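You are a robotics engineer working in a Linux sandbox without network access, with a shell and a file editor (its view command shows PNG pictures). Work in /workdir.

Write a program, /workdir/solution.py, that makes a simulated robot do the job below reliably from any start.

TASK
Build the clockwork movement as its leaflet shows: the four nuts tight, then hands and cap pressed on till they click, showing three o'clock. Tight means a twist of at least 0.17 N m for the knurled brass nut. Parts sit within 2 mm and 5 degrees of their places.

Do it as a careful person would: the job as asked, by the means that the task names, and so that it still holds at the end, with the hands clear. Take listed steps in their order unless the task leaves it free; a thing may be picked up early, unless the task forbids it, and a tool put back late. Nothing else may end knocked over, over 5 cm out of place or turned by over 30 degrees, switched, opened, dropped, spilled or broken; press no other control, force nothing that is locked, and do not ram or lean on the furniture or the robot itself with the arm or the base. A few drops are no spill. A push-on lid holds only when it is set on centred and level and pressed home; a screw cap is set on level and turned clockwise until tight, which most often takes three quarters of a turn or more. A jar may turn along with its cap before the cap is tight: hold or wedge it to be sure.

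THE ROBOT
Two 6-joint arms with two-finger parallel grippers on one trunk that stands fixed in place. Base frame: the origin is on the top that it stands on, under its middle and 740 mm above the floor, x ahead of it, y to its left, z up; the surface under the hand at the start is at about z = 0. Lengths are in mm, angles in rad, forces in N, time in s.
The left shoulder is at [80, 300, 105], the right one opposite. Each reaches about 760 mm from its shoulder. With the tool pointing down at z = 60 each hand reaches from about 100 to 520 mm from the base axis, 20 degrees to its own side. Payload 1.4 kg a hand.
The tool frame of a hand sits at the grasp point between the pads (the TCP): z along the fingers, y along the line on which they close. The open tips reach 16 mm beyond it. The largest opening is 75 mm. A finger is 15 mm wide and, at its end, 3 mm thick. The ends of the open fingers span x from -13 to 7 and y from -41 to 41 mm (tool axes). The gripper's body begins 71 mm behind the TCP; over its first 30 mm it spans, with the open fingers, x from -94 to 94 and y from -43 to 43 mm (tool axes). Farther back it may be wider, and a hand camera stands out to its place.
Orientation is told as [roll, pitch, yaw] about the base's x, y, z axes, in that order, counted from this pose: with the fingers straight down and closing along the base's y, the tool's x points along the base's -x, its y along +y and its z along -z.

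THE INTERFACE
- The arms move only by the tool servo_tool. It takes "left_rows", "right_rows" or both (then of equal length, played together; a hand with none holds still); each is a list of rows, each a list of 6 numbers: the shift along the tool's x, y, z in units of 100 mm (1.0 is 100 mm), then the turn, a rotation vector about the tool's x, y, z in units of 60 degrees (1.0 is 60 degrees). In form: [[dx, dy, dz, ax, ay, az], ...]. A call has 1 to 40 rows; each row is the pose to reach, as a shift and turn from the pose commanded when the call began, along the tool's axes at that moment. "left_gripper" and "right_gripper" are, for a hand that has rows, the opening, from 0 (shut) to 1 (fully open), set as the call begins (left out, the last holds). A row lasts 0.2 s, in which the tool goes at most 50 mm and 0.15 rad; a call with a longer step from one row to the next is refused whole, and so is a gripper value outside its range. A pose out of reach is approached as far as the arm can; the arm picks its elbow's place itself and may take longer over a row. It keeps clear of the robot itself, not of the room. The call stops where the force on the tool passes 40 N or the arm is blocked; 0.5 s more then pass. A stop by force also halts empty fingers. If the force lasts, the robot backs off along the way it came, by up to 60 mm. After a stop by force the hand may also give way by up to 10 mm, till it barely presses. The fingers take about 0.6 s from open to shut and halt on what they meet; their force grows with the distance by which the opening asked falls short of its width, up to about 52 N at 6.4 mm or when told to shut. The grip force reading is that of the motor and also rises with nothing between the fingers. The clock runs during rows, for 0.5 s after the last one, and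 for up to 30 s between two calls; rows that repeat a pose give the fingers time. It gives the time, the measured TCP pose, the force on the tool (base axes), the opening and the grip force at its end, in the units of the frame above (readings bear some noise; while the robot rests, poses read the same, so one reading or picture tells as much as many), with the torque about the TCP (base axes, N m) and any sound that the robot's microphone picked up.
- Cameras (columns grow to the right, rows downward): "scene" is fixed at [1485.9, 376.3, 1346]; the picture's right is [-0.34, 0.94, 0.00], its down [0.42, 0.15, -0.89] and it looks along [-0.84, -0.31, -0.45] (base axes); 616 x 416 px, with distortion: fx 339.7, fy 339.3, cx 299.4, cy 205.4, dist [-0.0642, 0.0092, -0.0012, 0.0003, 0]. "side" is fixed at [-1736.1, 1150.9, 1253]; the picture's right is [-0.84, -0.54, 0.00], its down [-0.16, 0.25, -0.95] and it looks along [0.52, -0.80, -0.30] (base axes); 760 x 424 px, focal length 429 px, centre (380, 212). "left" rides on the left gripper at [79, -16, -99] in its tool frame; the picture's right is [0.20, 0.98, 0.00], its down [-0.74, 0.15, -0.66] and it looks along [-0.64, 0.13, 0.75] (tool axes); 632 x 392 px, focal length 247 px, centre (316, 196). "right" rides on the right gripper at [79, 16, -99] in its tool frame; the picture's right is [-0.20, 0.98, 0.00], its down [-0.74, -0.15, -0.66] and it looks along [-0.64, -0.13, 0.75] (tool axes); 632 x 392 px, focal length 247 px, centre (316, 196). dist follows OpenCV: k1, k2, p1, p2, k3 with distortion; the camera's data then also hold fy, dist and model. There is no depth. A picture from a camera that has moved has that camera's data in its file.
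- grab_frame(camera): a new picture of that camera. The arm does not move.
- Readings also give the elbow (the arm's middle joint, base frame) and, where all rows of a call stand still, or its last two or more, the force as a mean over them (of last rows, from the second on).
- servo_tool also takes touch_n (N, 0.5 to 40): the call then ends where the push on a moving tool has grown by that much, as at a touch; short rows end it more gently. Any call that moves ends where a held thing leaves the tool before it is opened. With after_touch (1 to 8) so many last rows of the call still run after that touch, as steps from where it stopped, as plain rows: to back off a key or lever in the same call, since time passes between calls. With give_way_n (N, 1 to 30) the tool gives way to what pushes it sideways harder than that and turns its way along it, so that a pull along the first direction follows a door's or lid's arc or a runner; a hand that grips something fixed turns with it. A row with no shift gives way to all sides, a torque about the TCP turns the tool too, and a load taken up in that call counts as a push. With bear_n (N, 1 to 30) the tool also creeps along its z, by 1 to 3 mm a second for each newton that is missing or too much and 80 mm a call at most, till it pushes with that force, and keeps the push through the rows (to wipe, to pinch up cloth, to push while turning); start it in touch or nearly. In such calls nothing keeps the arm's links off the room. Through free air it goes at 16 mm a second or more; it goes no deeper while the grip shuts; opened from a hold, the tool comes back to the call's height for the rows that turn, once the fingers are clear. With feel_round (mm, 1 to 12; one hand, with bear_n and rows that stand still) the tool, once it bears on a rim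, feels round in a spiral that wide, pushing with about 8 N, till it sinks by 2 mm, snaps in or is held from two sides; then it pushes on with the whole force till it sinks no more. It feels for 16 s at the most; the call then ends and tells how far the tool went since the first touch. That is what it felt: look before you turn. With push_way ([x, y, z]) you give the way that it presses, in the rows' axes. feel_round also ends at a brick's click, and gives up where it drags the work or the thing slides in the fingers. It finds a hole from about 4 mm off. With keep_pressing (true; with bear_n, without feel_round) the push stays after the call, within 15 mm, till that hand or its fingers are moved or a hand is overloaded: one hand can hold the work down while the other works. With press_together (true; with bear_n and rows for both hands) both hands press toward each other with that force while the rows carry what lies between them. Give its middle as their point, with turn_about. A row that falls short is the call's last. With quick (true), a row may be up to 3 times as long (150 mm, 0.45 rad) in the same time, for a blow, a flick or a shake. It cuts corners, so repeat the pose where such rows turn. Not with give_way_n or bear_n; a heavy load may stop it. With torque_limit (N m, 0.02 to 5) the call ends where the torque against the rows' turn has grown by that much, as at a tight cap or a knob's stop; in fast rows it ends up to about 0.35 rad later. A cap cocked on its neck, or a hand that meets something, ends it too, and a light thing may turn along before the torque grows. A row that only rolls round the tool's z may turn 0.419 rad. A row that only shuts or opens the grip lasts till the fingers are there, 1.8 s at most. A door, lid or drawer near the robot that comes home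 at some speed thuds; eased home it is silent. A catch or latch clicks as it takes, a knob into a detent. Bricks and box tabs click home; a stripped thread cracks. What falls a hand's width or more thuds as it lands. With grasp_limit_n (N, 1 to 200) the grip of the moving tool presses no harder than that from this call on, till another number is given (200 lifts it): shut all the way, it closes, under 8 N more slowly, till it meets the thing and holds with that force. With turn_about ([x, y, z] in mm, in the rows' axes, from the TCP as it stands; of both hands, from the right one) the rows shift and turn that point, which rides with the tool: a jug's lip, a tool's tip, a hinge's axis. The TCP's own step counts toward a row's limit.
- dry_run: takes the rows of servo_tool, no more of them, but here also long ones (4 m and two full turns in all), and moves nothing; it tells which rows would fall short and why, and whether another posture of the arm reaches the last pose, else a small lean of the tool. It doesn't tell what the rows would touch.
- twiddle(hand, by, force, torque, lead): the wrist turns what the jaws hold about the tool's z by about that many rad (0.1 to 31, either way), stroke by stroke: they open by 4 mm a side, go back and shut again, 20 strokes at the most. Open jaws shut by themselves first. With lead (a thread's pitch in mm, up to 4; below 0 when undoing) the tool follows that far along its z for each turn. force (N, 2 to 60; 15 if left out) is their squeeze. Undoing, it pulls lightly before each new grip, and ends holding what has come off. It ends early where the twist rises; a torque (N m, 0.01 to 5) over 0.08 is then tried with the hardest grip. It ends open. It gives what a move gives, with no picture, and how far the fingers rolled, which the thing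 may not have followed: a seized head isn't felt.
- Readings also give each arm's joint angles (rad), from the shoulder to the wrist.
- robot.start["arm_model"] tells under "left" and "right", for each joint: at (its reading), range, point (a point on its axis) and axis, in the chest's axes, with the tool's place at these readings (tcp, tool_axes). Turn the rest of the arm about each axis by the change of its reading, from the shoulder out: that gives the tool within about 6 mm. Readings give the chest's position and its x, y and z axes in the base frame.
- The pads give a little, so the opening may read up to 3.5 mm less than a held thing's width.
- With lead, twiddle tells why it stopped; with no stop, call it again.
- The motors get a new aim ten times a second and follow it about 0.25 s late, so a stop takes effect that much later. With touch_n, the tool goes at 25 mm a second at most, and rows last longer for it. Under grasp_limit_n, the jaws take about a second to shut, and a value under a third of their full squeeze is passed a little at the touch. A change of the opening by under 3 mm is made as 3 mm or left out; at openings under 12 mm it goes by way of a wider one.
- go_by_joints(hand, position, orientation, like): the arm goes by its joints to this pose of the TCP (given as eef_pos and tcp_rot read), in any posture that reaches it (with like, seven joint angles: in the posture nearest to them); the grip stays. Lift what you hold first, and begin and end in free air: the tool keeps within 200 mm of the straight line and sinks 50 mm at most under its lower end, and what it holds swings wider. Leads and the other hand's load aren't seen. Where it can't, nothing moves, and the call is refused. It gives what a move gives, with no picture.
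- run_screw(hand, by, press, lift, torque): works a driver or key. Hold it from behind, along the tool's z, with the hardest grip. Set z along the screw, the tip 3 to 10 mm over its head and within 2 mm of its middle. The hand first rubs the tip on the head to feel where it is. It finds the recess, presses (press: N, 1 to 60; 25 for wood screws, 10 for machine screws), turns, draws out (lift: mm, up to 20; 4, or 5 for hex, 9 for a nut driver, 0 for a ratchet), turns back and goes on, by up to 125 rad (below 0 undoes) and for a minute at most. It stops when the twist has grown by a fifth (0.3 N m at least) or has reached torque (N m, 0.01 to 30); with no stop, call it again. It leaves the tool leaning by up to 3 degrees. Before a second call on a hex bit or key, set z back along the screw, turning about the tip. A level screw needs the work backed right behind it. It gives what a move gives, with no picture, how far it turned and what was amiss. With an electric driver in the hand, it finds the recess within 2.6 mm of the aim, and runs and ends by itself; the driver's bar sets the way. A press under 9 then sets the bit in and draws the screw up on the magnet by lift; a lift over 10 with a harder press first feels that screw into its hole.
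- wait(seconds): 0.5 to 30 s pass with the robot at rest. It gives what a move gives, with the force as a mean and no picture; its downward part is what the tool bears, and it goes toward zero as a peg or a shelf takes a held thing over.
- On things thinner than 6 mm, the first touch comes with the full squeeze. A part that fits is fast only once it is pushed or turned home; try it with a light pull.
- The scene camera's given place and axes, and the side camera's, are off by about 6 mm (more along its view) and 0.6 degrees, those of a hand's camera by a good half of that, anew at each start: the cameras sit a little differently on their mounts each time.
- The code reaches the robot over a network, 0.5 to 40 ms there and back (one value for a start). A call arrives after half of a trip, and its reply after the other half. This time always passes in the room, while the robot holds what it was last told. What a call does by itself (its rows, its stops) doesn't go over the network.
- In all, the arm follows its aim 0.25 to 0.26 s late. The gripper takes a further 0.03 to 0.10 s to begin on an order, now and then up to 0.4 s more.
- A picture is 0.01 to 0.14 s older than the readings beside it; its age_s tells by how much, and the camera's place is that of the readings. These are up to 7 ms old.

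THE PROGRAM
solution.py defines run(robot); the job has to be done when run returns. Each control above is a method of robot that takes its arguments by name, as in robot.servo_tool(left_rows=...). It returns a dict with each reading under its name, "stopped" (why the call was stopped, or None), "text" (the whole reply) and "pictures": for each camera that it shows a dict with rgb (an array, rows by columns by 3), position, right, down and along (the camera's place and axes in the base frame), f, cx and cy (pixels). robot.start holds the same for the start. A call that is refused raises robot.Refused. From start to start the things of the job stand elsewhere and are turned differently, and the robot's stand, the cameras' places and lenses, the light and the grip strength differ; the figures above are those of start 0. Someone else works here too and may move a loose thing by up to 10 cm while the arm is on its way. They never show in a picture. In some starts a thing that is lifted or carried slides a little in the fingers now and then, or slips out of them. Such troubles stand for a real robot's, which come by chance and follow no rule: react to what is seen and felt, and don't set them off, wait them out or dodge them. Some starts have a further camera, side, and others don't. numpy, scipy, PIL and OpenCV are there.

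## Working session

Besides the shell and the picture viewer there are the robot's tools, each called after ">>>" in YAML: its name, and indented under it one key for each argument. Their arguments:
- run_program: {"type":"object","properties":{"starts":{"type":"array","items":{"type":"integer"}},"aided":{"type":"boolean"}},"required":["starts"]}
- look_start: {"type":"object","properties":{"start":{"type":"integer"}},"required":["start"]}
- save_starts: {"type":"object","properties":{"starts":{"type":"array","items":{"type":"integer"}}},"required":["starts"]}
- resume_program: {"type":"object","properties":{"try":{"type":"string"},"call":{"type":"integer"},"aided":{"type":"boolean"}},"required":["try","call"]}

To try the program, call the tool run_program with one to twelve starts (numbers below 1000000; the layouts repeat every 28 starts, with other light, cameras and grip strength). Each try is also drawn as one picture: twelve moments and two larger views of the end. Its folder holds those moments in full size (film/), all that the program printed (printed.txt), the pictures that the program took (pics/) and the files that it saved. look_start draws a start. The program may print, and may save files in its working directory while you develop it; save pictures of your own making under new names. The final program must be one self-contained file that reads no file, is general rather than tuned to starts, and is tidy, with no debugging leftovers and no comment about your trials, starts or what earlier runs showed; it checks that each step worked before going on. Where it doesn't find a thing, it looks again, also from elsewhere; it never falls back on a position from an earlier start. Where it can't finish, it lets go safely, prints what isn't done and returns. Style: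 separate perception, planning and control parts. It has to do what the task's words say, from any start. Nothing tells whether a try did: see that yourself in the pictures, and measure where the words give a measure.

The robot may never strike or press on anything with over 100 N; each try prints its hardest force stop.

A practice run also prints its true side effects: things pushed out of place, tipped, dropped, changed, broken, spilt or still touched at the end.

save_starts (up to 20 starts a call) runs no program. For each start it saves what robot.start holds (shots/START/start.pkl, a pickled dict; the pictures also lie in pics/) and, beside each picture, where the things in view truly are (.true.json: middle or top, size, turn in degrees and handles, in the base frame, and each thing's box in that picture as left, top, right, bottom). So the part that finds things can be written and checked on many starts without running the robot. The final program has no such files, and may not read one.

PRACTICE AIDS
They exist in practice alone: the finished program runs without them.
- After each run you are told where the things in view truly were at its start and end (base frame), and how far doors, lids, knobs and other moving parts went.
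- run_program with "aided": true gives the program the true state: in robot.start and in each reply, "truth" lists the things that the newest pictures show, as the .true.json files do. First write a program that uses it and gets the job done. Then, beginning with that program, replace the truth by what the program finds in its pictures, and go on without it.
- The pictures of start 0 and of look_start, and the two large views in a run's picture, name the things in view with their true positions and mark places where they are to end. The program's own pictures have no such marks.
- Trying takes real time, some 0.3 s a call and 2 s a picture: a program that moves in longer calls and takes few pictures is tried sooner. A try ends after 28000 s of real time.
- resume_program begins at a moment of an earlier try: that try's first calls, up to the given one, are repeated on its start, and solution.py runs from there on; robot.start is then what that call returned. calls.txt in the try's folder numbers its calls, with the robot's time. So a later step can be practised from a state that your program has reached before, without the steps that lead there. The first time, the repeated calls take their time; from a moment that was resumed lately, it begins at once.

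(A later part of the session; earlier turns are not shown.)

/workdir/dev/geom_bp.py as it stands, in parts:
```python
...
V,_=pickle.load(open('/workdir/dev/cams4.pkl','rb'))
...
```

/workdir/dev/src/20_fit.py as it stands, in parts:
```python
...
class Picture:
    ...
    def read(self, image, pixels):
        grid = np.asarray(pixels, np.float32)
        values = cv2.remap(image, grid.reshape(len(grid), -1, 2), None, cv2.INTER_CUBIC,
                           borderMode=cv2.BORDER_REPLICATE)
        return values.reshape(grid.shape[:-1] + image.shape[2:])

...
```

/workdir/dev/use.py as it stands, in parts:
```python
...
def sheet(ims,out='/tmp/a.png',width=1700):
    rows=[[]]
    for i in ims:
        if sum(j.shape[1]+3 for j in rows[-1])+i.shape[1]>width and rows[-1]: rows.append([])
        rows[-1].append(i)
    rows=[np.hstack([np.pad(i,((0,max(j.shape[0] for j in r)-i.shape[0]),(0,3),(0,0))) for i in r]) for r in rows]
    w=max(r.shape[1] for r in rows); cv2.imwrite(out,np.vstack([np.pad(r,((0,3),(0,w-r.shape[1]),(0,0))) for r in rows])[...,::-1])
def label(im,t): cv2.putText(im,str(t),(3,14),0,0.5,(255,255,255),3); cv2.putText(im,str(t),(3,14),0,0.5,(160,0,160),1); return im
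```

```bash
cd /workdir/dev; ls src; cat src/00_head.py src/10_shape.py src/20_fit.py
```

```text
00_head.py
10_shape.py
20_fit.py
"""Builds the clockwork movement with two soft arms and their hand cameras.

Perception fits edge models of the parts to the hand cameras' pictures and, from the
same fits, learns how far each arm truly is from its readings. Planning picks grips
and paths that the arms can reach. Control moves in closed loop and seats each part
by feel. Lengths are in mm, angles in rad, forces in N; poses are 4 x 4 matrices.
"""
from dataclasses import dataclass

import cv2
import numpy as np
from scipy.spatial.transform import Rotation

# =============================================================================
# Geometry
# =============================================================================

X, Y, Z = np.eye(3)
TOOL_DOWN = np.diag([-1.0, 1.0, -1.0])


def unit(v):
    return v / np.maximum(np.linalg.norm(v, axis=-1, keepdims=True), 1e-12)


def skew(v):
    return np.array([[0, -v[2], v[1]], [v[2], 0, -v[0]], [-v[1], v[0], 0]])


def turn(rotvec):
    angle = np.linalg.norm(rotvec)
    k = skew(rotvec / max(angle, 1e-12))
    return np.eye(3) + np.sin(angle) * k + (1 - np.cos(angle)) * k @ k


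def rotvec(matrix):
    return cv2.Rodrigues(np.ascontiguousarray(matrix))[0].ravel()


def wrap(angle, period=2 * np.pi):
    return (angle + period / 2) % period - period / 2


def pose(position=(0, 0, 0), rotation=np.eye(3)):
    result = np.eye(4)
    result[:3, :3], result[:3, 3] = rotation, position
    return result


def flat(x, y, z, yaw=0.0):
    return pose((x, y, z), turn(Z * yaw))


def inverse(frame):
    return pose(-frame[:3, :3].T @ frame[:3, 3], frame[:3, :3].T)


def carry(frame, points):
    return np.asarray(points, float) @ frame[:3, :3].T + frame[:3, 3]


def nudged(frame, twist):
    """The pose shifted by twist[:3] and turned about its own origin by twist[3:]."""
    return pose(frame[:3, 3] + twist[:3], turn(twist[3:]) @ frame[:3, :3])


def shifted(frame, shift):
    return pose(frame[:3, 3] + shift, frame[:3, :3])


def twist_between(start, end):
    return np.r_[end[:3, 3] - start[:3, 3], rotvec(end[:3, :3] @ start[:3, :3].T)]


def yaw_of(frame):
    return np.arctan2(frame[1, 0] - frame[0, 1], frame[0, 0] + frame[1, 1])


def tilt_of(frame):
    return np.arccos(np.clip(frame[2, 2], -1, 1))


def spread(shift, angle):
    """Covariance of a twist from its standard deviations (one or three of each)."""
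    return np.diag(np.r_[np.broadcast_to(shift, 3), np.broadcast_to(angle, 3)] ** 2)


# =============================================================================
# Perception: shapes of the parts
# =============================================================================

class Shape:
    """A part as sampled edges, upright round rods and solids that hide what is behind."""

    def __init__(self, step=3.0):
        self.step = step
        self.edges = np.zeros((0, 12))   # point, tangent, normals of the two faces
        self.rods = np.zeros((0, 5))     # x, y, z, radius, slope of the radius
        self.drums = np.zeros((0, 5))    # x, y, radius, foot, top
        self.blocks = np.zeros((0, 7))   # x, y, half length, half width, yaw, foot, top

    def add_edges(self, points, tangents, face_a, face_b):
        columns = np.broadcast_arrays(points, tangents, face_a, face_b)
        self.edges = np.r_[self.edges, np.concatenate(columns, axis=1)]

    def line(self, start, end, face_a, face_b):
        start, end = np.array(start, float), np.array(end, float)
        count = max(1, round(np.linalg.norm(end - start) / self.step))
        share = (np.arange(count)[:, None] + 0.5) / count
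        self.add_edges(start + (end - start) * share, unit(end - start), face_a, face_b)

    def outline(self, corners, top=None, foot=None):
        """Upper and lower edges of a polygon: anticlockwise for a body, else a hole."""
        for a, b in zip(corners, [*corners[1:], corners[0]]):
            outward = unit(np.array([b[1] - a[1], a[0] - b[0], 0.0]))
            for z, face in ((top, Z), (foot, -Z)):
                if z is not None:
                    self.line((*a, z), (*b, z), outward, face)

    def circle(self, radius, z, face=Z, at=(0, 0), hole=False):
        count = max(12, round(2 * np.pi * radius / self.step))
        angles = np.arange(count) * 2 * np.pi / count
        radial = np.c_[np.cos(angles), np.sin(angles), np.zeros(count)]
        self.add_edges(np.r_[at, z] + radius * radial, np.cross(Z, radial),
                       face if hole else radial, face)

    def rod(self, profile, at=(0, 0)):
        """Sides of a turned piece, given as (z, radius) from its foot upwards."""
        for (z0, r0), (z1, r1) in zip(profile, profile[1:]):
            count = max(2, round((z1 - z0) / self.step))
            share = (np.arange(count) + 0.5) / count
            rows = np.broadcast_arrays(*at, z0 + (z1 - z0) * share, r0 + (r1 - r0) * share,
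                                       (r1 - r0) / (z1 - z0))
            self.rods = np.r_[self.rods, np.transpose(rows)]
            self.drum((r0 + r1) / 2, z0, z1, at)

    def cylinder(self, radius, foot, top, at=(0, 0), bore=None):
        self.rod([(foot, radius), (top, radius)], at)
        self.circle(radius, top, Z, at)
        self.circle(radius, foot, -Z, at)
        if bore:
            self.circle(bore, top, Z, at, hole=True)

    def drum(self, radius, foot, top, at=(0, 0)):
        self.drums = np.r_[self.drums, [[*at, radius, foot, top]]]

    def block(self, half, foot, top, at=(0, 0), yaw=0.0):
        self.blocks = np.r_[self.blocks, [[*at, *half, yaw, foot, top]]]

    def bar(self, start, end, width, foot, top):
        start, end = np.array(start, float), np.array(end, float)
        way = end - start
        self.block((np.linalg.norm(way) / 2, width / 2), foot, top, (start + end) / 2,
                   np.arctan2(way[1], way[0]))

    def contours(self, eye):
        """Points and tangents of the edges that face an eye (in the part's frame)."""
        sight = unit(eye - self.edges[:, :3])
        facing = np.maximum((sight * self.edges[:, 6:9]).sum(1),
                            (sight * self.edges[:, 9:]).sum(1)) > 0.05
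        points, tangents = [self.edges[facing, :3]], [self.edges[facing, 3:6]]
        offset = eye - self.rods[:, :3]
        radius, slope = self.rods[:, 3], self.rods[:, 4]
        cosine = (radius + slope * offset[:, 2]) / (np.hypot(offset[:, 0], offset[:, 1]) + 1e-9)
        seen = np.abs(cosine) < 0.95
        for side in (-1, 1):
            angle = np.arctan2(offset[seen, 1], offset[seen, 0]) + side * np.arccos(cosine[seen])
            radial = np.c_[np.cos(angle), np.sin(angle), np.zeros(len(angle))]
            points.append(self.rods[seen, :3] + radius[seen, None] * radial)
            tangents.append(unit(Z + slope[seen, None] * radial))
        return np.concatenate(points), np.concatenate(tangents)

    def hides(self, points, eye, grow):
        """Which points (in the part's frame) lie behind its solids, grown by so much."""
        way = (eye - points)[:, None, :] + 1e-9
        start = points[:, None, :]

        def slab(origin, speed, low, high):
            a, b = (low - grow - origin) / speed, (high + grow - origin) / speed
            return np.minimum(a, b), np.maximum(a, b)

        enter, leave = slab(start[..., 2], way[..., 2], self.drums[:, 3], self.drums[:, 4])
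        offset, level = start[..., :2] - self.drums[:, :2], way[..., :2]
        nearest = -(offset * level).sum(-1) / (level ** 2).sum(-1)
        enter, leave = np.maximum(enter, 0), np.minimum(leave, 1)
        closest = offset + np.clip(nearest, enter, leave)[..., None] * level
        hidden = ((enter < leave) & (np.linalg.norm(closest, axis=-1) < self.drums[:, 2] + grow))
        blocks = self.blocks
        enter, leave = slab(start[..., 2], way[..., 2], blocks[:, 5], blocks[:, 6])
        offset = start[..., :2] - blocks[:, :2]
        for half, yaw in ((blocks[:, 2], blocks[:, 4]), (blocks[:, 3], blocks[:, 4] + np.pi / 2)):
            axis = np.c_[np.cos(yaw), np.sin(yaw)]
            near, far = slab((offset * axis).sum(-1), (level * axis).sum(-1), -half, half)
            enter, leave = np.maximum(enter, near), np.minimum(leave, far)
        return hidden.any(1) | (np.maximum(enter, 0) < np.minimum(leave, 1)).any(1)


def rectangle(half_x, half_y, at=(0, 0)):
    return [(at[0] + sx * half_x, at[1] + sy * half_y)
            for sx, sy in ((1, 1), (-1, 1), (-1, -1), (1, -1))]


# =============================================================================
# Perception: fitting a shape to a picture
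# =============================================================================

ORIENTATIONS = 8


class Picture:
    """A hand camera's picture with its colour edges, sorted by their direction."""

    def __init__(self, data):
        self.focal, self.centre = data["f"], np.array([data["cx"], data["cy"]]) - 0.5
        self.rgb = np.ascontiguousarray(data["rgb"][..., :3])
        if "dist" in data:
            def lens(focal_y):
                return np.array([[self.focal, 0, self.centre[0]],
                                 [0, focal_y, self.centre[1]], [0, 0, 1]])
            self.rgb = cv2.undistort(self.rgb, lens(data["fy"]), np.array(data["dist"]),
                                     None, lens(self.focal))
        self.height, self.width = self.rgb.shape[:2]
        self.lab = cv2.cvtColor(self.rgb.astype(np.float32) / 255, cv2.COLOR_RGB2LAB)
        smooth = cv2.GaussianBlur(self.lab * np.float32([1, 1.2, 1.2]), (0, 0), 0.6)
        self.slope_x = cv2.Scharr(smooth, cv2.CV_32F, 1, 0) / 32
        self.slope_y = cv2.Scharr(smooth, cv2.CV_32F, 0, 1) / 32
        self.blind = np.zeros((self.height, self.width), np.uint8)
        self.evidence_maps = {}

    def project(self, points):
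        depth = np.maximum(points[..., 2:], 1.0)
        return points[..., :2] / depth * self.focal + self.centre

    def sees(self, pixels, margin=4):
        column, row = np.moveaxis(np.rint(pixels).astype(int), -1, 0)
        inside = ((column >= margin) & (column < self.width - margin)
                  & (row >= margin) & (row < self.height - margin))
        return inside & (self.blind[row * inside, column * inside] == 0)

    def read(self, image, pixels):
        grid = np.asarray(pixels, np.float32)
        values = cv2.remap(image, grid.reshape(len(grid), -1, 2), None, cv2.INTER_CUBIC,
                           borderMode=cv2.BORDER_REPLICATE)
        return values.reshape(grid.shape[:-1] + image.shape[2:])

    @staticmethod
    def edge_strength(slope_x, slope_y, nx, ny):
        """Colour change across an edge, less part of the change along it."""
        across = np.linalg.norm(slope_x * nx + slope_y * ny, axis=-1)
        along = np.linalg.norm(slope_y * nx - slope_x * ny, axis=-1)
        return np.maximum(across - 0.8 * along, 0)

    def evidence(self, pixels, normals, blur):
        """How well edges with these normals are borne out within about `blur` pixels."""
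        if blur not in self.evidence_maps:
            maps = []
            for angle in np.arange(ORIENTATIONS) * np.pi / ORIENTATIONS:
                strength = self.edge_strength(self.slope_x, self.slope_y,
                                              np.float32(np.cos(angle)), np.float32(np.sin(angle)))
                level = strength ** 2 / (strength ** 2 + 9)
                size = 2 * (blur // 2) + 1
                level = cv2.dilate(level, np.ones((size, size)))
                maps.append(cv2.GaussianBlur(level, (0, 0), 0.6 * blur))
            maps = np.array(maps)
            maps -= 0.5 * maps.mean(0)
            self.evidence_maps[blur] = maps
        angle = np.arctan2(normals[..., 1], normals[..., 0])
        layer = np.rint(angle * ORIENTATIONS / np.pi).astype(int) % ORIENTATIONS
        column, row = np.moveaxis(np.rint(pixels).astype(int), -1, 0)
        return self.evidence_maps[blur][layer, row.clip(0, self.height - 1),
                                        column.clip(0, self.width - 1)]

    def edges_near(self, pixels, normals, reach):
        """Offsets along the normals, and strengths, of the edges near some pixels."""
        offsets = np.arange(-reach, reach + 0.1, 0.5)
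        grid = pixels[:, None] + offsets[:, None] * normals[:, None]
        sideways = (normals[:, ::-1] * [-1, 1])[:, None]
        slopes = [sum(self.read(image, grid + k * sideways) for k in (-1, 0, 1)) / 3
                  for image in (self.slope_x, self.slope_y)]
        strength = self.edge_strength(*slopes, normals[:, :1, None], normals[:, 1:, None])
        before, here, after = strength[:, :-2], strength[:, 1:-1], strength[:, 2:]
        peak = (here > before) & (here >= after)
        fine = 0.25 * (after - before) / np.maximum(2 * here - before - after, 1e-6)
        return offsets[1:-1] + fine * peak, peak * here ** 2 / (here ** 2 + 4)


@dataclass
class Outline:
    """The visible edge points of a shape at one pose, as a picture shows them."""
    pixels: np.ndarray
    normals: np.ndarray
    motion: np.ndarray   # change of each pixel with the shape's twist


@dataclass
class Fit:
    frame: np.ndarray
    information: np.ndarray
    support: float       # share of the visible edge points that the picture bears out
    count: int


def visible_points(picture, camera, shape, frame, others):
    eye = carry(inverse(frame), camera[:3, 3])
    local, tangents = shape.contours(eye)
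    points, tangents = carry(frame, local), tangents @ frame[:3, :3].T
    seen = carry(inverse(camera), points)
    keep = (seen[:, 2] > 25) & picture.sees(picture.project(seen))
    keep[keep] = ~shape.hides(local[keep], eye, -0.6)
    for other, other_frame in others:
        back = inverse(other_frame)
        keep[keep] = ~other.hides(carry(back, points[keep]), carry(back, camera[:3, 3]), -0.1)
    return points[keep], tangents[keep]


def trace(picture, camera, shape, frame, others=()):
    points, tangents = visible_points(picture, camera, shape, frame, others)
    seen = carry(inverse(camera), points)
    lens = np.zeros((len(seen), 2, 3))
    lens[:, 0, 0] = lens[:, 1, 1] = 1
    lens[:, :, 2] = -seen[:, :2] / seen[:, 2:]
    lens = (lens * picture.focal / seen[:, 2:, None]) @ camera[:3, :3].T
    along = unit(np.einsum("nij,nj->ni", lens, tangents))
    swing = np.cross((points - frame[:3, 3])[:, None], lens)
    return Outline(picture.project(seen), along[:, ::-1] * [1, -1],
                   np.concatenate([lens, swing], axis=2))


def rough_twist(picture, outline, covariance, reach):
    """The twist under the prior that best lays an outline on edges, by random search."""
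    rng = np.random.default_rng(0)
    some = rng.permutation(len(outline.pixels))[:260]
    pixels, normals, motion = outline.pixels[some], outline.normals[some], outline.motion[some]
    gram = np.einsum("nij,nik->jk", motion, motion) / len(some)
    prior = np.linalg.inv(covariance)
    scatter = np.linalg.inv(prior + gram / reach ** 2)
    best = np.zeros((1, 6))
    while True:
        size = np.sqrt(np.trace(gram @ scatter))
        blur = 1 if size < 3.5 else 2 if size < 7 else 4
        draws = rng.standard_normal((900, 6)) @ np.linalg.cholesky(scatter).T
        twists = np.r_[best, best[np.arange(900) % len(best)] + draws]
        moved = pixels + np.einsum("nij,kj->kni", motion, twists)
        score = 60 * picture.evidence(moved, normals, blur).mean(1)
        score -= 0.5 * np.einsum("ki,ij,kj->k", twists, prior, twists)
        best = twists[np.argsort(-score)[:12]]
        if size < 1.5:
            return best[0]
        scatter = np.linalg.inv(2 * np.linalg.inv(scatter) + 2 * gram / size ** 2)


def fit_shape(picture, camera, shape, frame, covariance, others=(), reach=10.0):
    """Refines a shape's pose, known to this covariance, on a picture's edges."""
    outline = trace(picture, camera, shape, frame, others)
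    if len(outline.pixels) < 10:
        return Fit(frame, np.zeros((6, 6)), 0.0, 0)
    prior = np.linalg.inv(covariance)
    fitted = nudged(frame, rough_twist(picture, outline, covariance, reach))
    for blur in (1.5, 1.0, 0.7, 0.6):
        outline = trace(picture, camera, shape, fitted, others)
        count = len(outline.pixels)
        if count < 10:
            return Fit(frame, np.zeros((6, 6)), 0.0, 0)
        offsets, strengths = picture.edges_near(outline.pixels, outline.normals, 2 + 1.5 * blur)
        slope = np.einsum("ni,nij->nj", outline.normals, outline.motion)
        trust = 1 / (0.4 ** 2 * (1 + count / 40))
        drift, step = twist_between(frame, fitted), np.zeros(6)
        for _ in range(6):
            match = strengths * np.exp(-0.5 * ((offsets - (slope @ step)[:, None]) / blur) ** 2)
            total = match.sum(1)
            weight = trust * total / (total + 0.25)
            target = (match * offsets).sum(1) / (total + 1e-9)
            information = slope.T @ (weight[:, None] * slope)
            step = np.linalg.solve(information + prior, slope.T @ (weight * target) - prior @ drift)
        fitted = nudged(fitted, step)
    return Fit(fitted, information, float(match.max(1).mean()), count)
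```

```bash
cd /workdir/dev; cat armerr.py plan_survey.py; cat /workdir/shots/4/pics/000_left.true.json | head -c 3000
```

```text
import sys,pickle,numpy as np
sys.path.insert(0,'/workdir/dev')
from lib1 import *
from scipy.optimize import least_squares
V,X=pickle.load(open('/workdir/dev/sfm4.pkl','rb')); st=pickle.load(open('/workdir/shots/4/start.pkl','rb'))
K={s:Kin(st,s) for s in ('left','right')}
def grav(k,q):
    p,R,P,A=k.fk(q,True)
    com=[(P[1]+P[2])/2,(P[2]+P[3])/2,(P[3]+P[4])/2,P[5],p+R@[8,0,-90]]; m=[1.3,0.9,0.46,0.35,0.7]
    t=np.zeros(6)
    for j in range(1,6):
        for c,mm in list(zip(com,m))[j-1:]: t[j]+=np.cross(c-P[j],[0,0,-9.81*mm])@A[j]/1000
    return t
D=[]
prev={}
for i,v in enumerate(V):
    s=v['side']; k=K[s]; m=v['move']; p=np.array(m[s+'_eef_pos']); R=rpy(*m[s+'_tcp_rot'])
    q=k.ik(p,R,np.array(m[s+'_joint angles'])[k.idx])[0]
    v['q']=q; v['dq']=np.sign(q-prev.get(s,q)); prev[s]=q
    v['mt']=R.T@(v['c']-p); v['mR']=R.T@v['R']; v['tau']=grav(k,q)
    if v['n']>55: D.append(v)
def res(x,mode):
    g=x[:7]; out=[]
    for v in D:
        a=x[7:37] if v['side']=='left' else x[37:]
        q=v['q']+a[:6]+a[12:18]*v['tau']*(mode>=1)+a[18:24]*np.tanh(v['tau']/0.05)*(mode>=2)+a[24:30]*v['dq']*(mode>=3)
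        p,R=K[v['side']].fk(q); c=p+R@(v['mt']+a[6:9]); Rc=R@rotm(a[9:12])@v['mR']
        G=rotm(g[3:6]); C=(1+g[6])*G@(v['C']-[300,0,0])+[300,0,0]+g[:3]
        out.append(np.r_[c-C,rotv(Rc@(G@v['Rt']).T)*200])
    pr=np.r_[np.full(6,1/0.04),np.full(3,1/3),np.full(3,1/0.008),np.full(6,1/0.02),np.full(12,1/0.02)]*0.5
    return np.r_[np.ravel(out),x[7:]*np.r_[pr,pr]]
np.set_printoptions(precision=2,suppress=True,linewidth=200)
for mode in range(4):
    r=least_squares(res,np.zeros(67),args=(mode,),loss='soft_l1',x_scale='jac',max_nfev=15); e=r.fun[:6*len(D)].reshape(-1,6)
    print(mode,'rms',e.std(0),'mad',np.median(np.abs(e),0)*1.48,'g',r.x[:3],np.degrees(r.x[3:6]),r.x[6]*100)
    for a in (r.x[7:37],r.x[37:]): print('   off',np.degrees(a[:6]),'cam',a[6:9],np.degrees(a[9:12]),'comp',np.degrees(a[12:18]),'bl',np.degrees(a[18:24]),'dir',np.degrees(a[24:]))
print(np.array([v['tau'] for v in D]).mean(0),np.array([v['tau'] for v in D]).std(0))
print(V[0]['mt'],V[0]['mR'])
import sys,json; sys.path.insert(0,'/workdir/dev')
from lib1 import *
st=pickle.load(open('/workdir/shots/4/start.pkl','rb'))
T={}
for c in ('scene','side','left'):
    for t in json.load(open(f'/workdir/shots/4/pics/000_{c}.true.json'))['things']: T[t['name']+str(t['centre'])]=t
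boxes=[t for t in T.values() if 'leaflet' not in t['name']]
boxes+= [dict(centre=[411,510,66],size=[40,100,132],yaw=0),dict(centre=[-20,0,300],size=[100,100,700],yaw=0),dict(centre=[60,300,60],size=[110,110,160],yaw=0),dict(centre=[60,-300,60],size=[110,110,160],yaw=0)]
HP=np.array([[x,y,z] for z,xs,ys in ((16,(-13,7),(-41,41)),(-10,(-15,15),(-48,48)),(-35,(-25,25),(-58,58)),(-71,(-45,0,45),(-55,0,55)),(-80,(70,100),(-35,0,35)),(-120,(-45,110),(-45,45))) for x in xs for y in ys],float)
def clear(k,q):
    p,R,P,A=k.fk(q,True); pts=p+HP@R.T; rad=np.zeros(len(pts))
    arm=np.array([P[2],(P[2]+P[3])/2,P[3],P[4],P[5]]); pts=np.r_[pts,arm]; rad=np.r_[rad,[45]*5]
    d=pts[:,2]-rad
    for b in boxes:
        l=(pts-b['centre'])@rotm(np.array([0,0,np.radians(b['yaw'])]))
        d=np.minimum(d,np.linalg.norm(np.maximum(np.abs(l)-np.array(b['size'])/2,0),axis=1)-rad)
    dl=np.maximum(np.maximum((477+pts[:,2]*0.25-pts[:,0])*0.97,pts[:,2]-265),-115-pts[:,1])-rad
    return min(d.min(),dl.min())
def cam(side):
    pc=st['pictures'][side]; p=np.array(st[side+'_eef_pos']); R=rpy(*st[side+'_tcp_rot'])
    return R.T@(pc['position']-p),R.T@np.c_[pc['right'],pc['down'],pc['along']]
def view(side,target,dist,az,el,px=(316,85)):
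    k=K[side]; ct,cR=cam(side)
    ray=np.array([(px[0]-316)/246.9,(px[1]-196)/246.9,1]); ray/=np.linalg.norm(ray); rt=cR@ray
    for dd in (0,15,30,50,80):
        u=np.array([np.cos(el)*np.cos(az),np.cos(el)*np.sin(az),np.sin(el)]); c=np.array(target)+u*(dist+dd)
        B=Rot.align_vectors([-u],[rt])[0].as_matrix(); best=None
        for a in np.arange(0,6.28,0.2):
            R=rotm(u*a)@B; p=c-R@ct
            if R[2,2]>-0.1: continue
            q,m=k.ik(p,R)
            if m<0.08 or abs(q[4]-1.57)>1.1: continue
            cl=clear(k,q)
            if cl<24: continue
            sc=-R[2,2]+min(cl,40)/100
            if best is None or sc>best[0]: best=(sc,q)
        if best: return best[1]
K={s:Kin(st,s) for s in ('left','right')}
def path(side,qa,qb):
    k=K[side]
    def ok(a,b): return all(clear(k,a+(b-a)*t)>20 for t in np.linspace(0,1,16)[1:-1])
    if ok(qa,qb): return [qb]
    def up(q): u=q.copy(); u[1]=0.2;u[2]=1.1;u[3]=1.3; return u
    for via in ([up((qa+qb)/2)],[up(qa),up(qb)]):
        w=[qa]+via+[qb]
        if all(ok(a,b) for a,b in zip(w,w[1:])): return w[1:]
    rng=np.random.default_rng(0)
    def lift(q):
        out=[]
        for t in range(60):
            u=q+np.array([0,-0.15,-0.15,-0.1,0,0])+rng.normal(0,0.2,6)
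            if np.all(u>k.rng[:,0]+0.08) and np.all(u<k.rng[:,1]-0.08) and clear(k,u)>55 and ok(q,u): out.append(u)
            if len(out)>4: break
        return out
    for a in lift(qa):
        for b in lift(qb):
            if ok(a,b): return [a,b,qb]
    return None
def tour(side,views):
    out=[]; q=K[side].q0
    for name,a in views:
        v=view(side,*a)
        if v is None: print('no view',name,a); continue
        w=path(side,q,v)
        if w is None: print('no path',name); continue
        out.append((name,[list(np.round(x,4).tolist()) for x in w])); q=v
    home=np.array([-0.2,0.2,1.3,1.4,1.57,0]); out.append((None,[x.tolist() for x in path(side,q,home)]))
    return out
if __name__=='__main__':
    r=np.radians
    L=[('bp',([307,107,50],200,r(az),r(el),(316,100))) for az,el in ((90,45),(130,45),(180,40),(220,45),(250,55),(200,70),(140,65),(100,70),(150,88))]
    L+=[('bp',([307,107,70],140,r(az),r(el))) for az,el in ((90,25),(135,25),(180,25),(180,50),(120,50))]
    L+=[('pil',([232,157,105],90,r(az),r(el))) for az,el in ((120,25),(180,50))]
    for n,t in (('great',[210,303,40]),('minute',[293,372,40]),('small',[316,281,40]),('escape',[377,391,40]),('anchor',[398,304,40])):
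        L+=[(n,(t,100,r(az),r(el))) for az,el in ((180,80),(180,45),(120,30),(240,25),(270,55))]
    L+=[('leaf',([477+z*0.3,y,z],110,r(180),r(35),(316,120))) for z in (190,120) for y in (260,180,100)]+[('leaf',([477+z*0.3,y,z],120,r(180),r(60),(316,100))) for z in (120,50) for y in (260,180,100)]
    Rr=[('fp',([338,-268,20],150,r(az),r(el),(316,100))) for az,el in ((180,85),(180,55),(180,25),(120,50),(90,25),(240,50),(270,25),(270,60))]
    Rr+=[('dial',([394,-79,5],120,r(az),r(el),(316,100))) for az,el in ((200,85),(200,55),(200,25),(260,25),(300,50))]
    for n,t in (('hour',[244,-126,5]),('min',[230,-10,5]),('cap',[203,-88,5]),('nut',[208,-200,5])):
        Rr+=[(n,(t,100,r(az),r(el))) for az,el in ((230,85),(230,50),(270,25),(320,45),(180,35))]
    Rr+=[('bp',([307,107,50],200,r(az),r(el),(316,100))) for az,el in ((270,35),(240,30),(270,55))]
    Rr+=[('leaf',([477+z*0.3,y,z],110,r(200),r(35),(316,120))) for z in (190,120,50) for y in (-60,20)]+[('leaf',([477+z*0.3,y,z],120,r(200),r(55),(316,100))) for z in (120,50) for y in (-60,20)]
    out={'left':tour('left',L),'right':tour('right',Rr)}
    print(len(out['left']),len(out['right']))
    open('/workdir/solution.py','w').write(open('/workdir/dev/lib1.py').read()+f'\nTOUR={out!r}\n'+'''
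def run(robot):
    for side in TOUR:
        A=Arm(robot,side); A.sync([380,300 if side=='left' else -300,135],rpy(0,-0.05,0))
        for name,w in TOUR[side]:
            for q in w: A.goq(np.array(q))
            if name: A.snap(name)
    save()
''')
{"time_s": 0.0, "things": [{"name": "clock back plate", "centre": [307.0, 107.0, 59.0], "size": [156.0, 216.0, 118.0], "yaw": -89.0, "tilt": 0, "foot_top_z": [0.0, 119.0], "box": [0, 0, 185, 105]}, {"name": "great wheel", "centre": [210.0, 303.0, 37.0], "size": [82.0, 82.0, 54.0], "yaw": -76.0, "tilt": 0, "foot_top_z": [10.0, 64.0]}, {"name": "minute wheel", "centre": [293.0, 372.0, 37.0], "size": [62.0, 62.0, 54.0], "yaw": -76.0, "tilt": 0, "foot_top_z": [10.0, 64.0], "box": [415, 0, 511, 39]}, {"name": "small wheel", "centre": [316.0, 281.0, 37.0], "size": [52.0, 52.0, 54.0], "yaw": -76.0, "tilt": 0, "foot_top_z": [10.0, 64.0], "box": [271, 0, 357, 39]}, {"name": "escape wheel", "centre": [377.0, 391.0, 37.0], "size": [40.0, 40.0, 54.0], "yaw": -76.0, "tilt": 0, "foot_top_z": [10.0, 64.0], "box": [409, 95, 467, 148]}, {"name": "blue steel anchor", "centre": [398.0, 304.0, 37.0], "size": [56.0, 34.0, 54.0], "yaw": -76.0, "tilt": 0, "foot_top_z": [10.0, 64.0], "box": [286, 103, 358, 160]}, {"name": "clock front plate", "centre": [338.0, -268.0, 21.0], "size": [120.0, 178.0, 15.0], "yaw": -94.0, "tilt": 0, "foot_top_z": [14.0, 29.0]}, {"name": "clock dial", "centre": [394.0, -79.0, 6.0], "size": [124.0, 133.0, 11.0], "yaw": -78.0, "tilt": 0, "foot_top_z": [0.0, 11.0]}, {"name": "knurled brass nut", "centre": [130.0, -8.0, 7.0], "size": [25.0, 25.0, 13.0], "yaw": -111.0, "tilt": 0, "foot_top_z": [0.0, 13.0]}, {"name": "knurled brass nut", "centre": [154.0, -124.0, 7.0], "size": [25.0, 25.0, 13.0], "yaw": -81.0, "tilt": 0,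 "foot_top_z": [0.0, 13.0]}, {"name": "knurled brass nut", "centre": [208.0, -200.0, 7.0], "size": [25.0, 25.0, 13.0], "yaw": -117.0, "tilt": 0, "foot_top_z": [0.0, 13.0]}, {"name": "knurled brass nut", "centre": [121.0, -223.0, 7.0], "size": [25.0, 25.0, 13.0], "yaw": -52.0, "tilt": 0, "foot_top_z": [0.0, 13.0]}, {"name": "short hour hand", "centre": [244.0, -126.0, 5.0], "size": [49.0, 16.0, 9.0], "yaw": -80.0, "tilt": 0, "foot_top_z": [0.0, 9.0]}, {"name": "long minute hand", "centre": [230.0, -10.0, 4.0], "size": [14.0, 65.0, 9.0], "yaw": -76.0, "tilt": 1, "foot_top_z": [-1.0, 9.0]}, {"name": "domed brass cap", "centre": [203.0, -88.0, 6.0], "size": [14.0, 14.0, 12.0], "yaw": -125.0, "tilt": 0, "foot_top_z": [0.0, 13.0]}, {"name": "plate rest", "centre": [338.0, -268.0, 7.0], "size": [132.0, 100.0, 14.0], "yaw": -94.0, "tilt": 0, "foot_top_z": [0.0, 14.0]}]}
```

View /workdir/dev/leaflet.png

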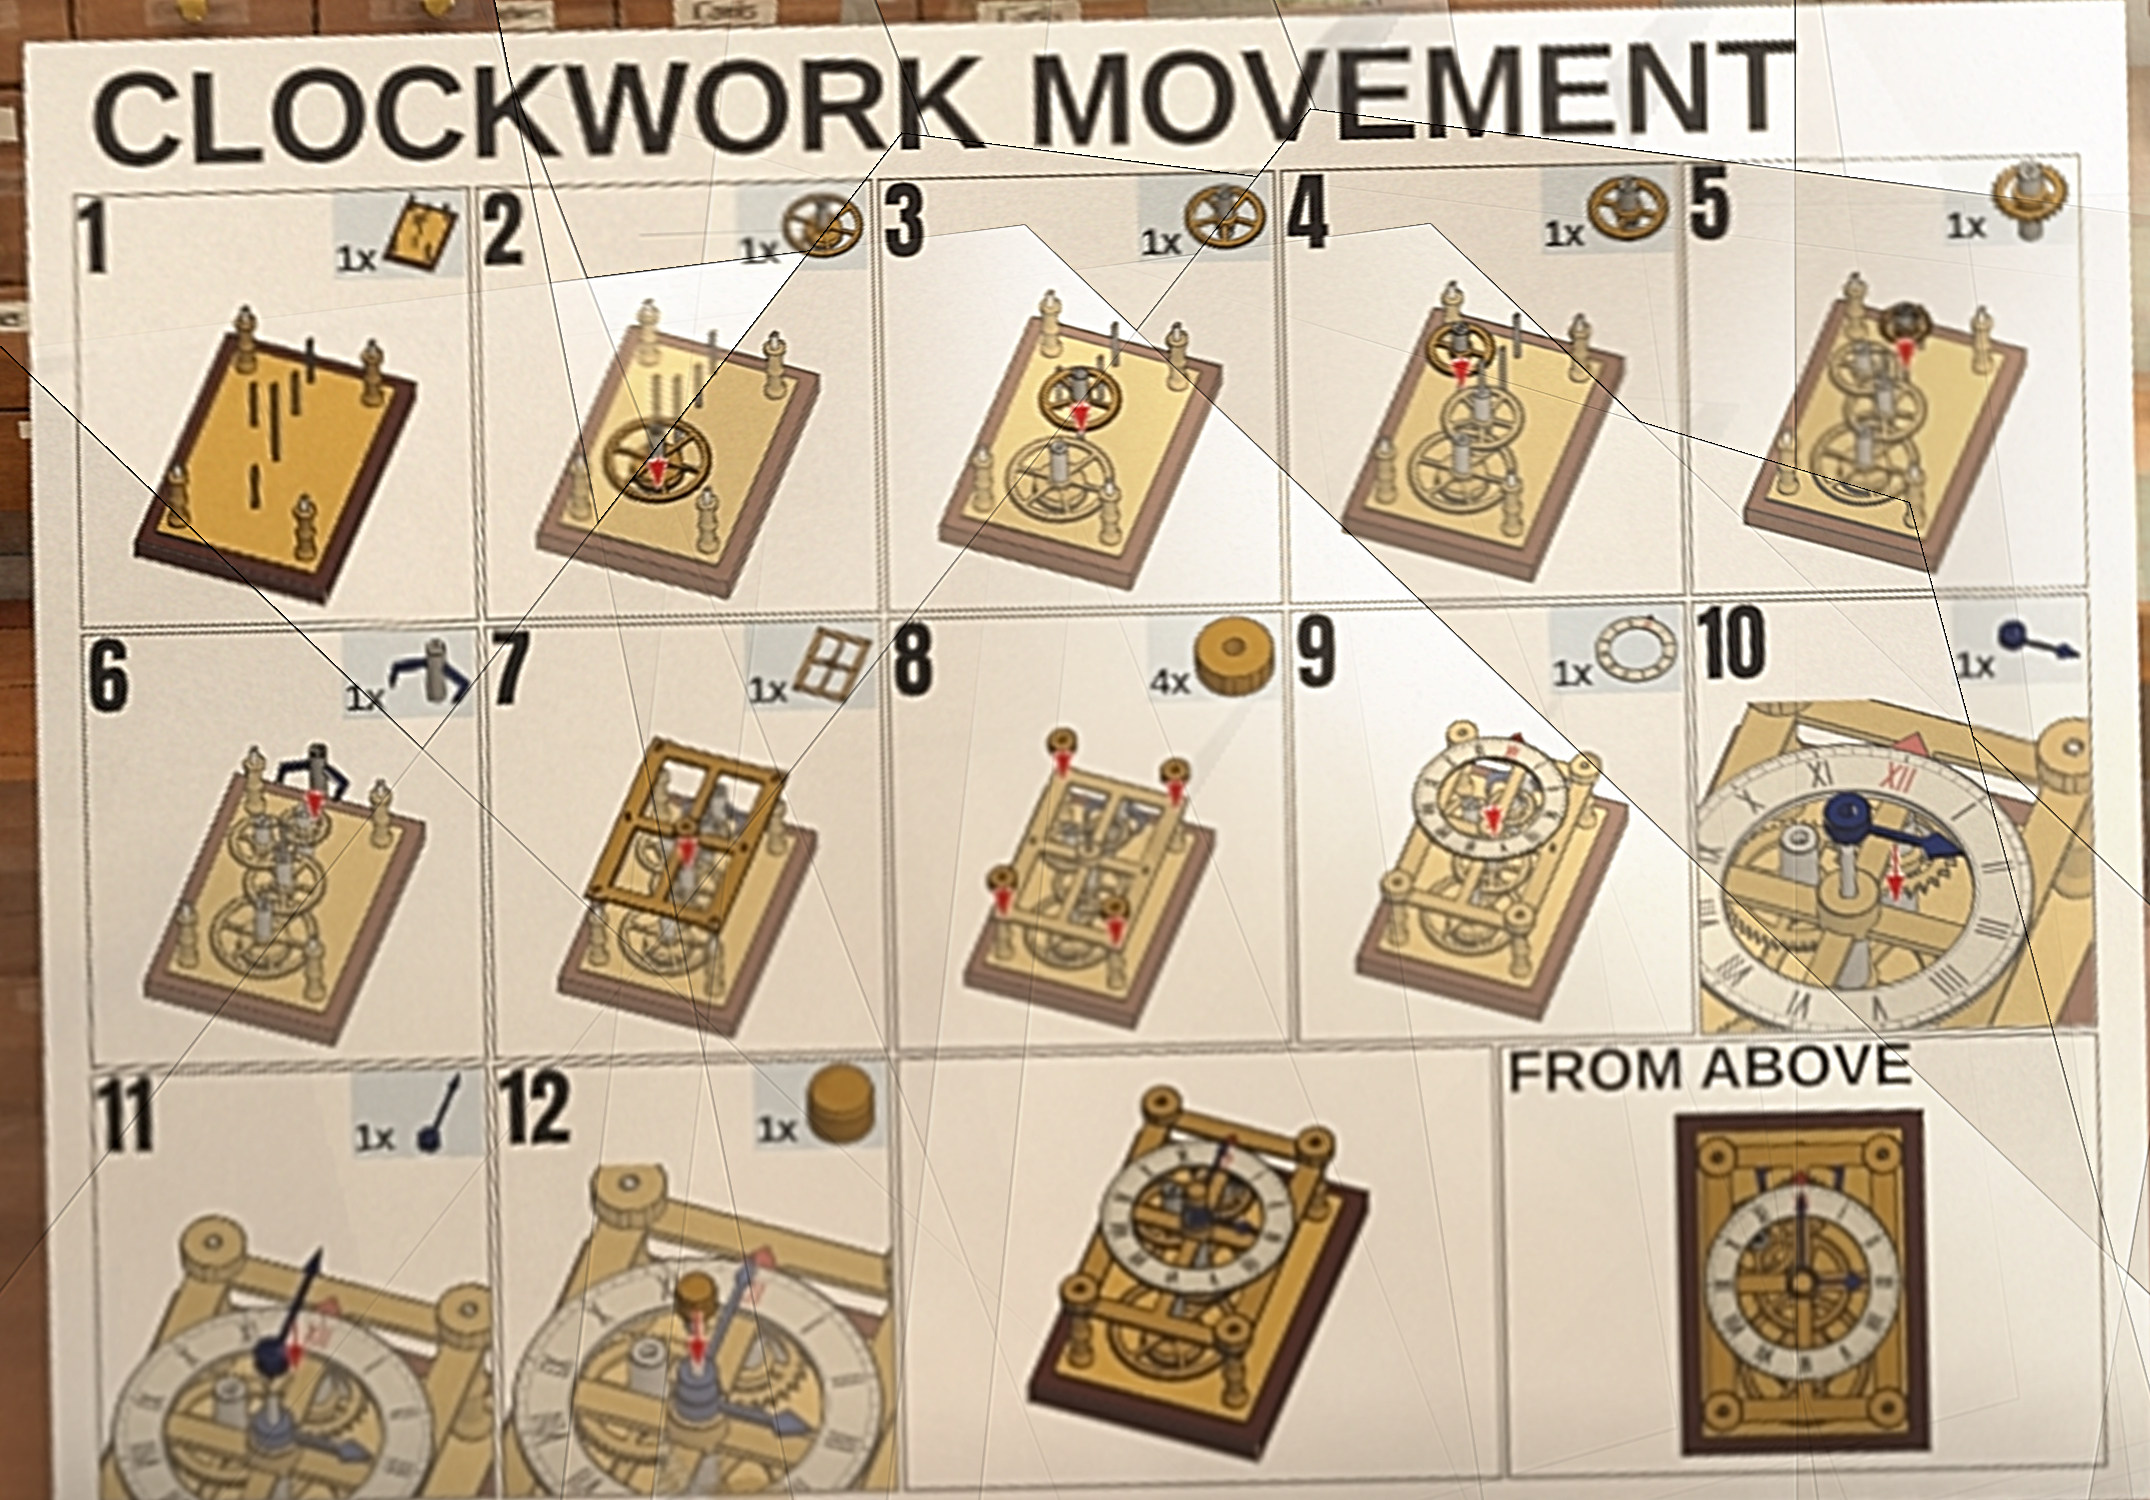

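```bash
cd /workdir/dev; cat > /tmp/v.py <<'E'
exec(open('/workdir/dev/geom_bp.py').read().split("if __name__")[0])
def crop(i,p,r,size=420):
    v=V[i]; Y=(np.array(p)-v['Cw'])@v['Rw']; px=Y[:2]/Y[2]*246.9+[315.5,195.5]; h=r/Y[2]*246.9
    M=np.array([[-2*h/size,0,px[0]+h],[0,-2*h/size,px[1]+h]])
    return label(cv2.warpAffine(v['rgb'],M,(size,size),flags=cv2.INTER_CUBIC|cv2.WARP_INVERSE_MAP),i)
if __name__=='__main__':
  ims=[crop(i,(210,303,37),55) for i in (11,12,1)]+[crop(i,(293,372,37),50) for i in (13,14,15)]+[crop(i,(316,281,37),48) for i in (16,17,18,19)]+[crop(i,(377,391,37),45) for i in (20,21,22)]+[crop(i,(402,305,37),45) for i in (23,24,25,26)]
  sheet(ims,width=2130)
E
python /tmp/v.py
```

```text
(no output)
```

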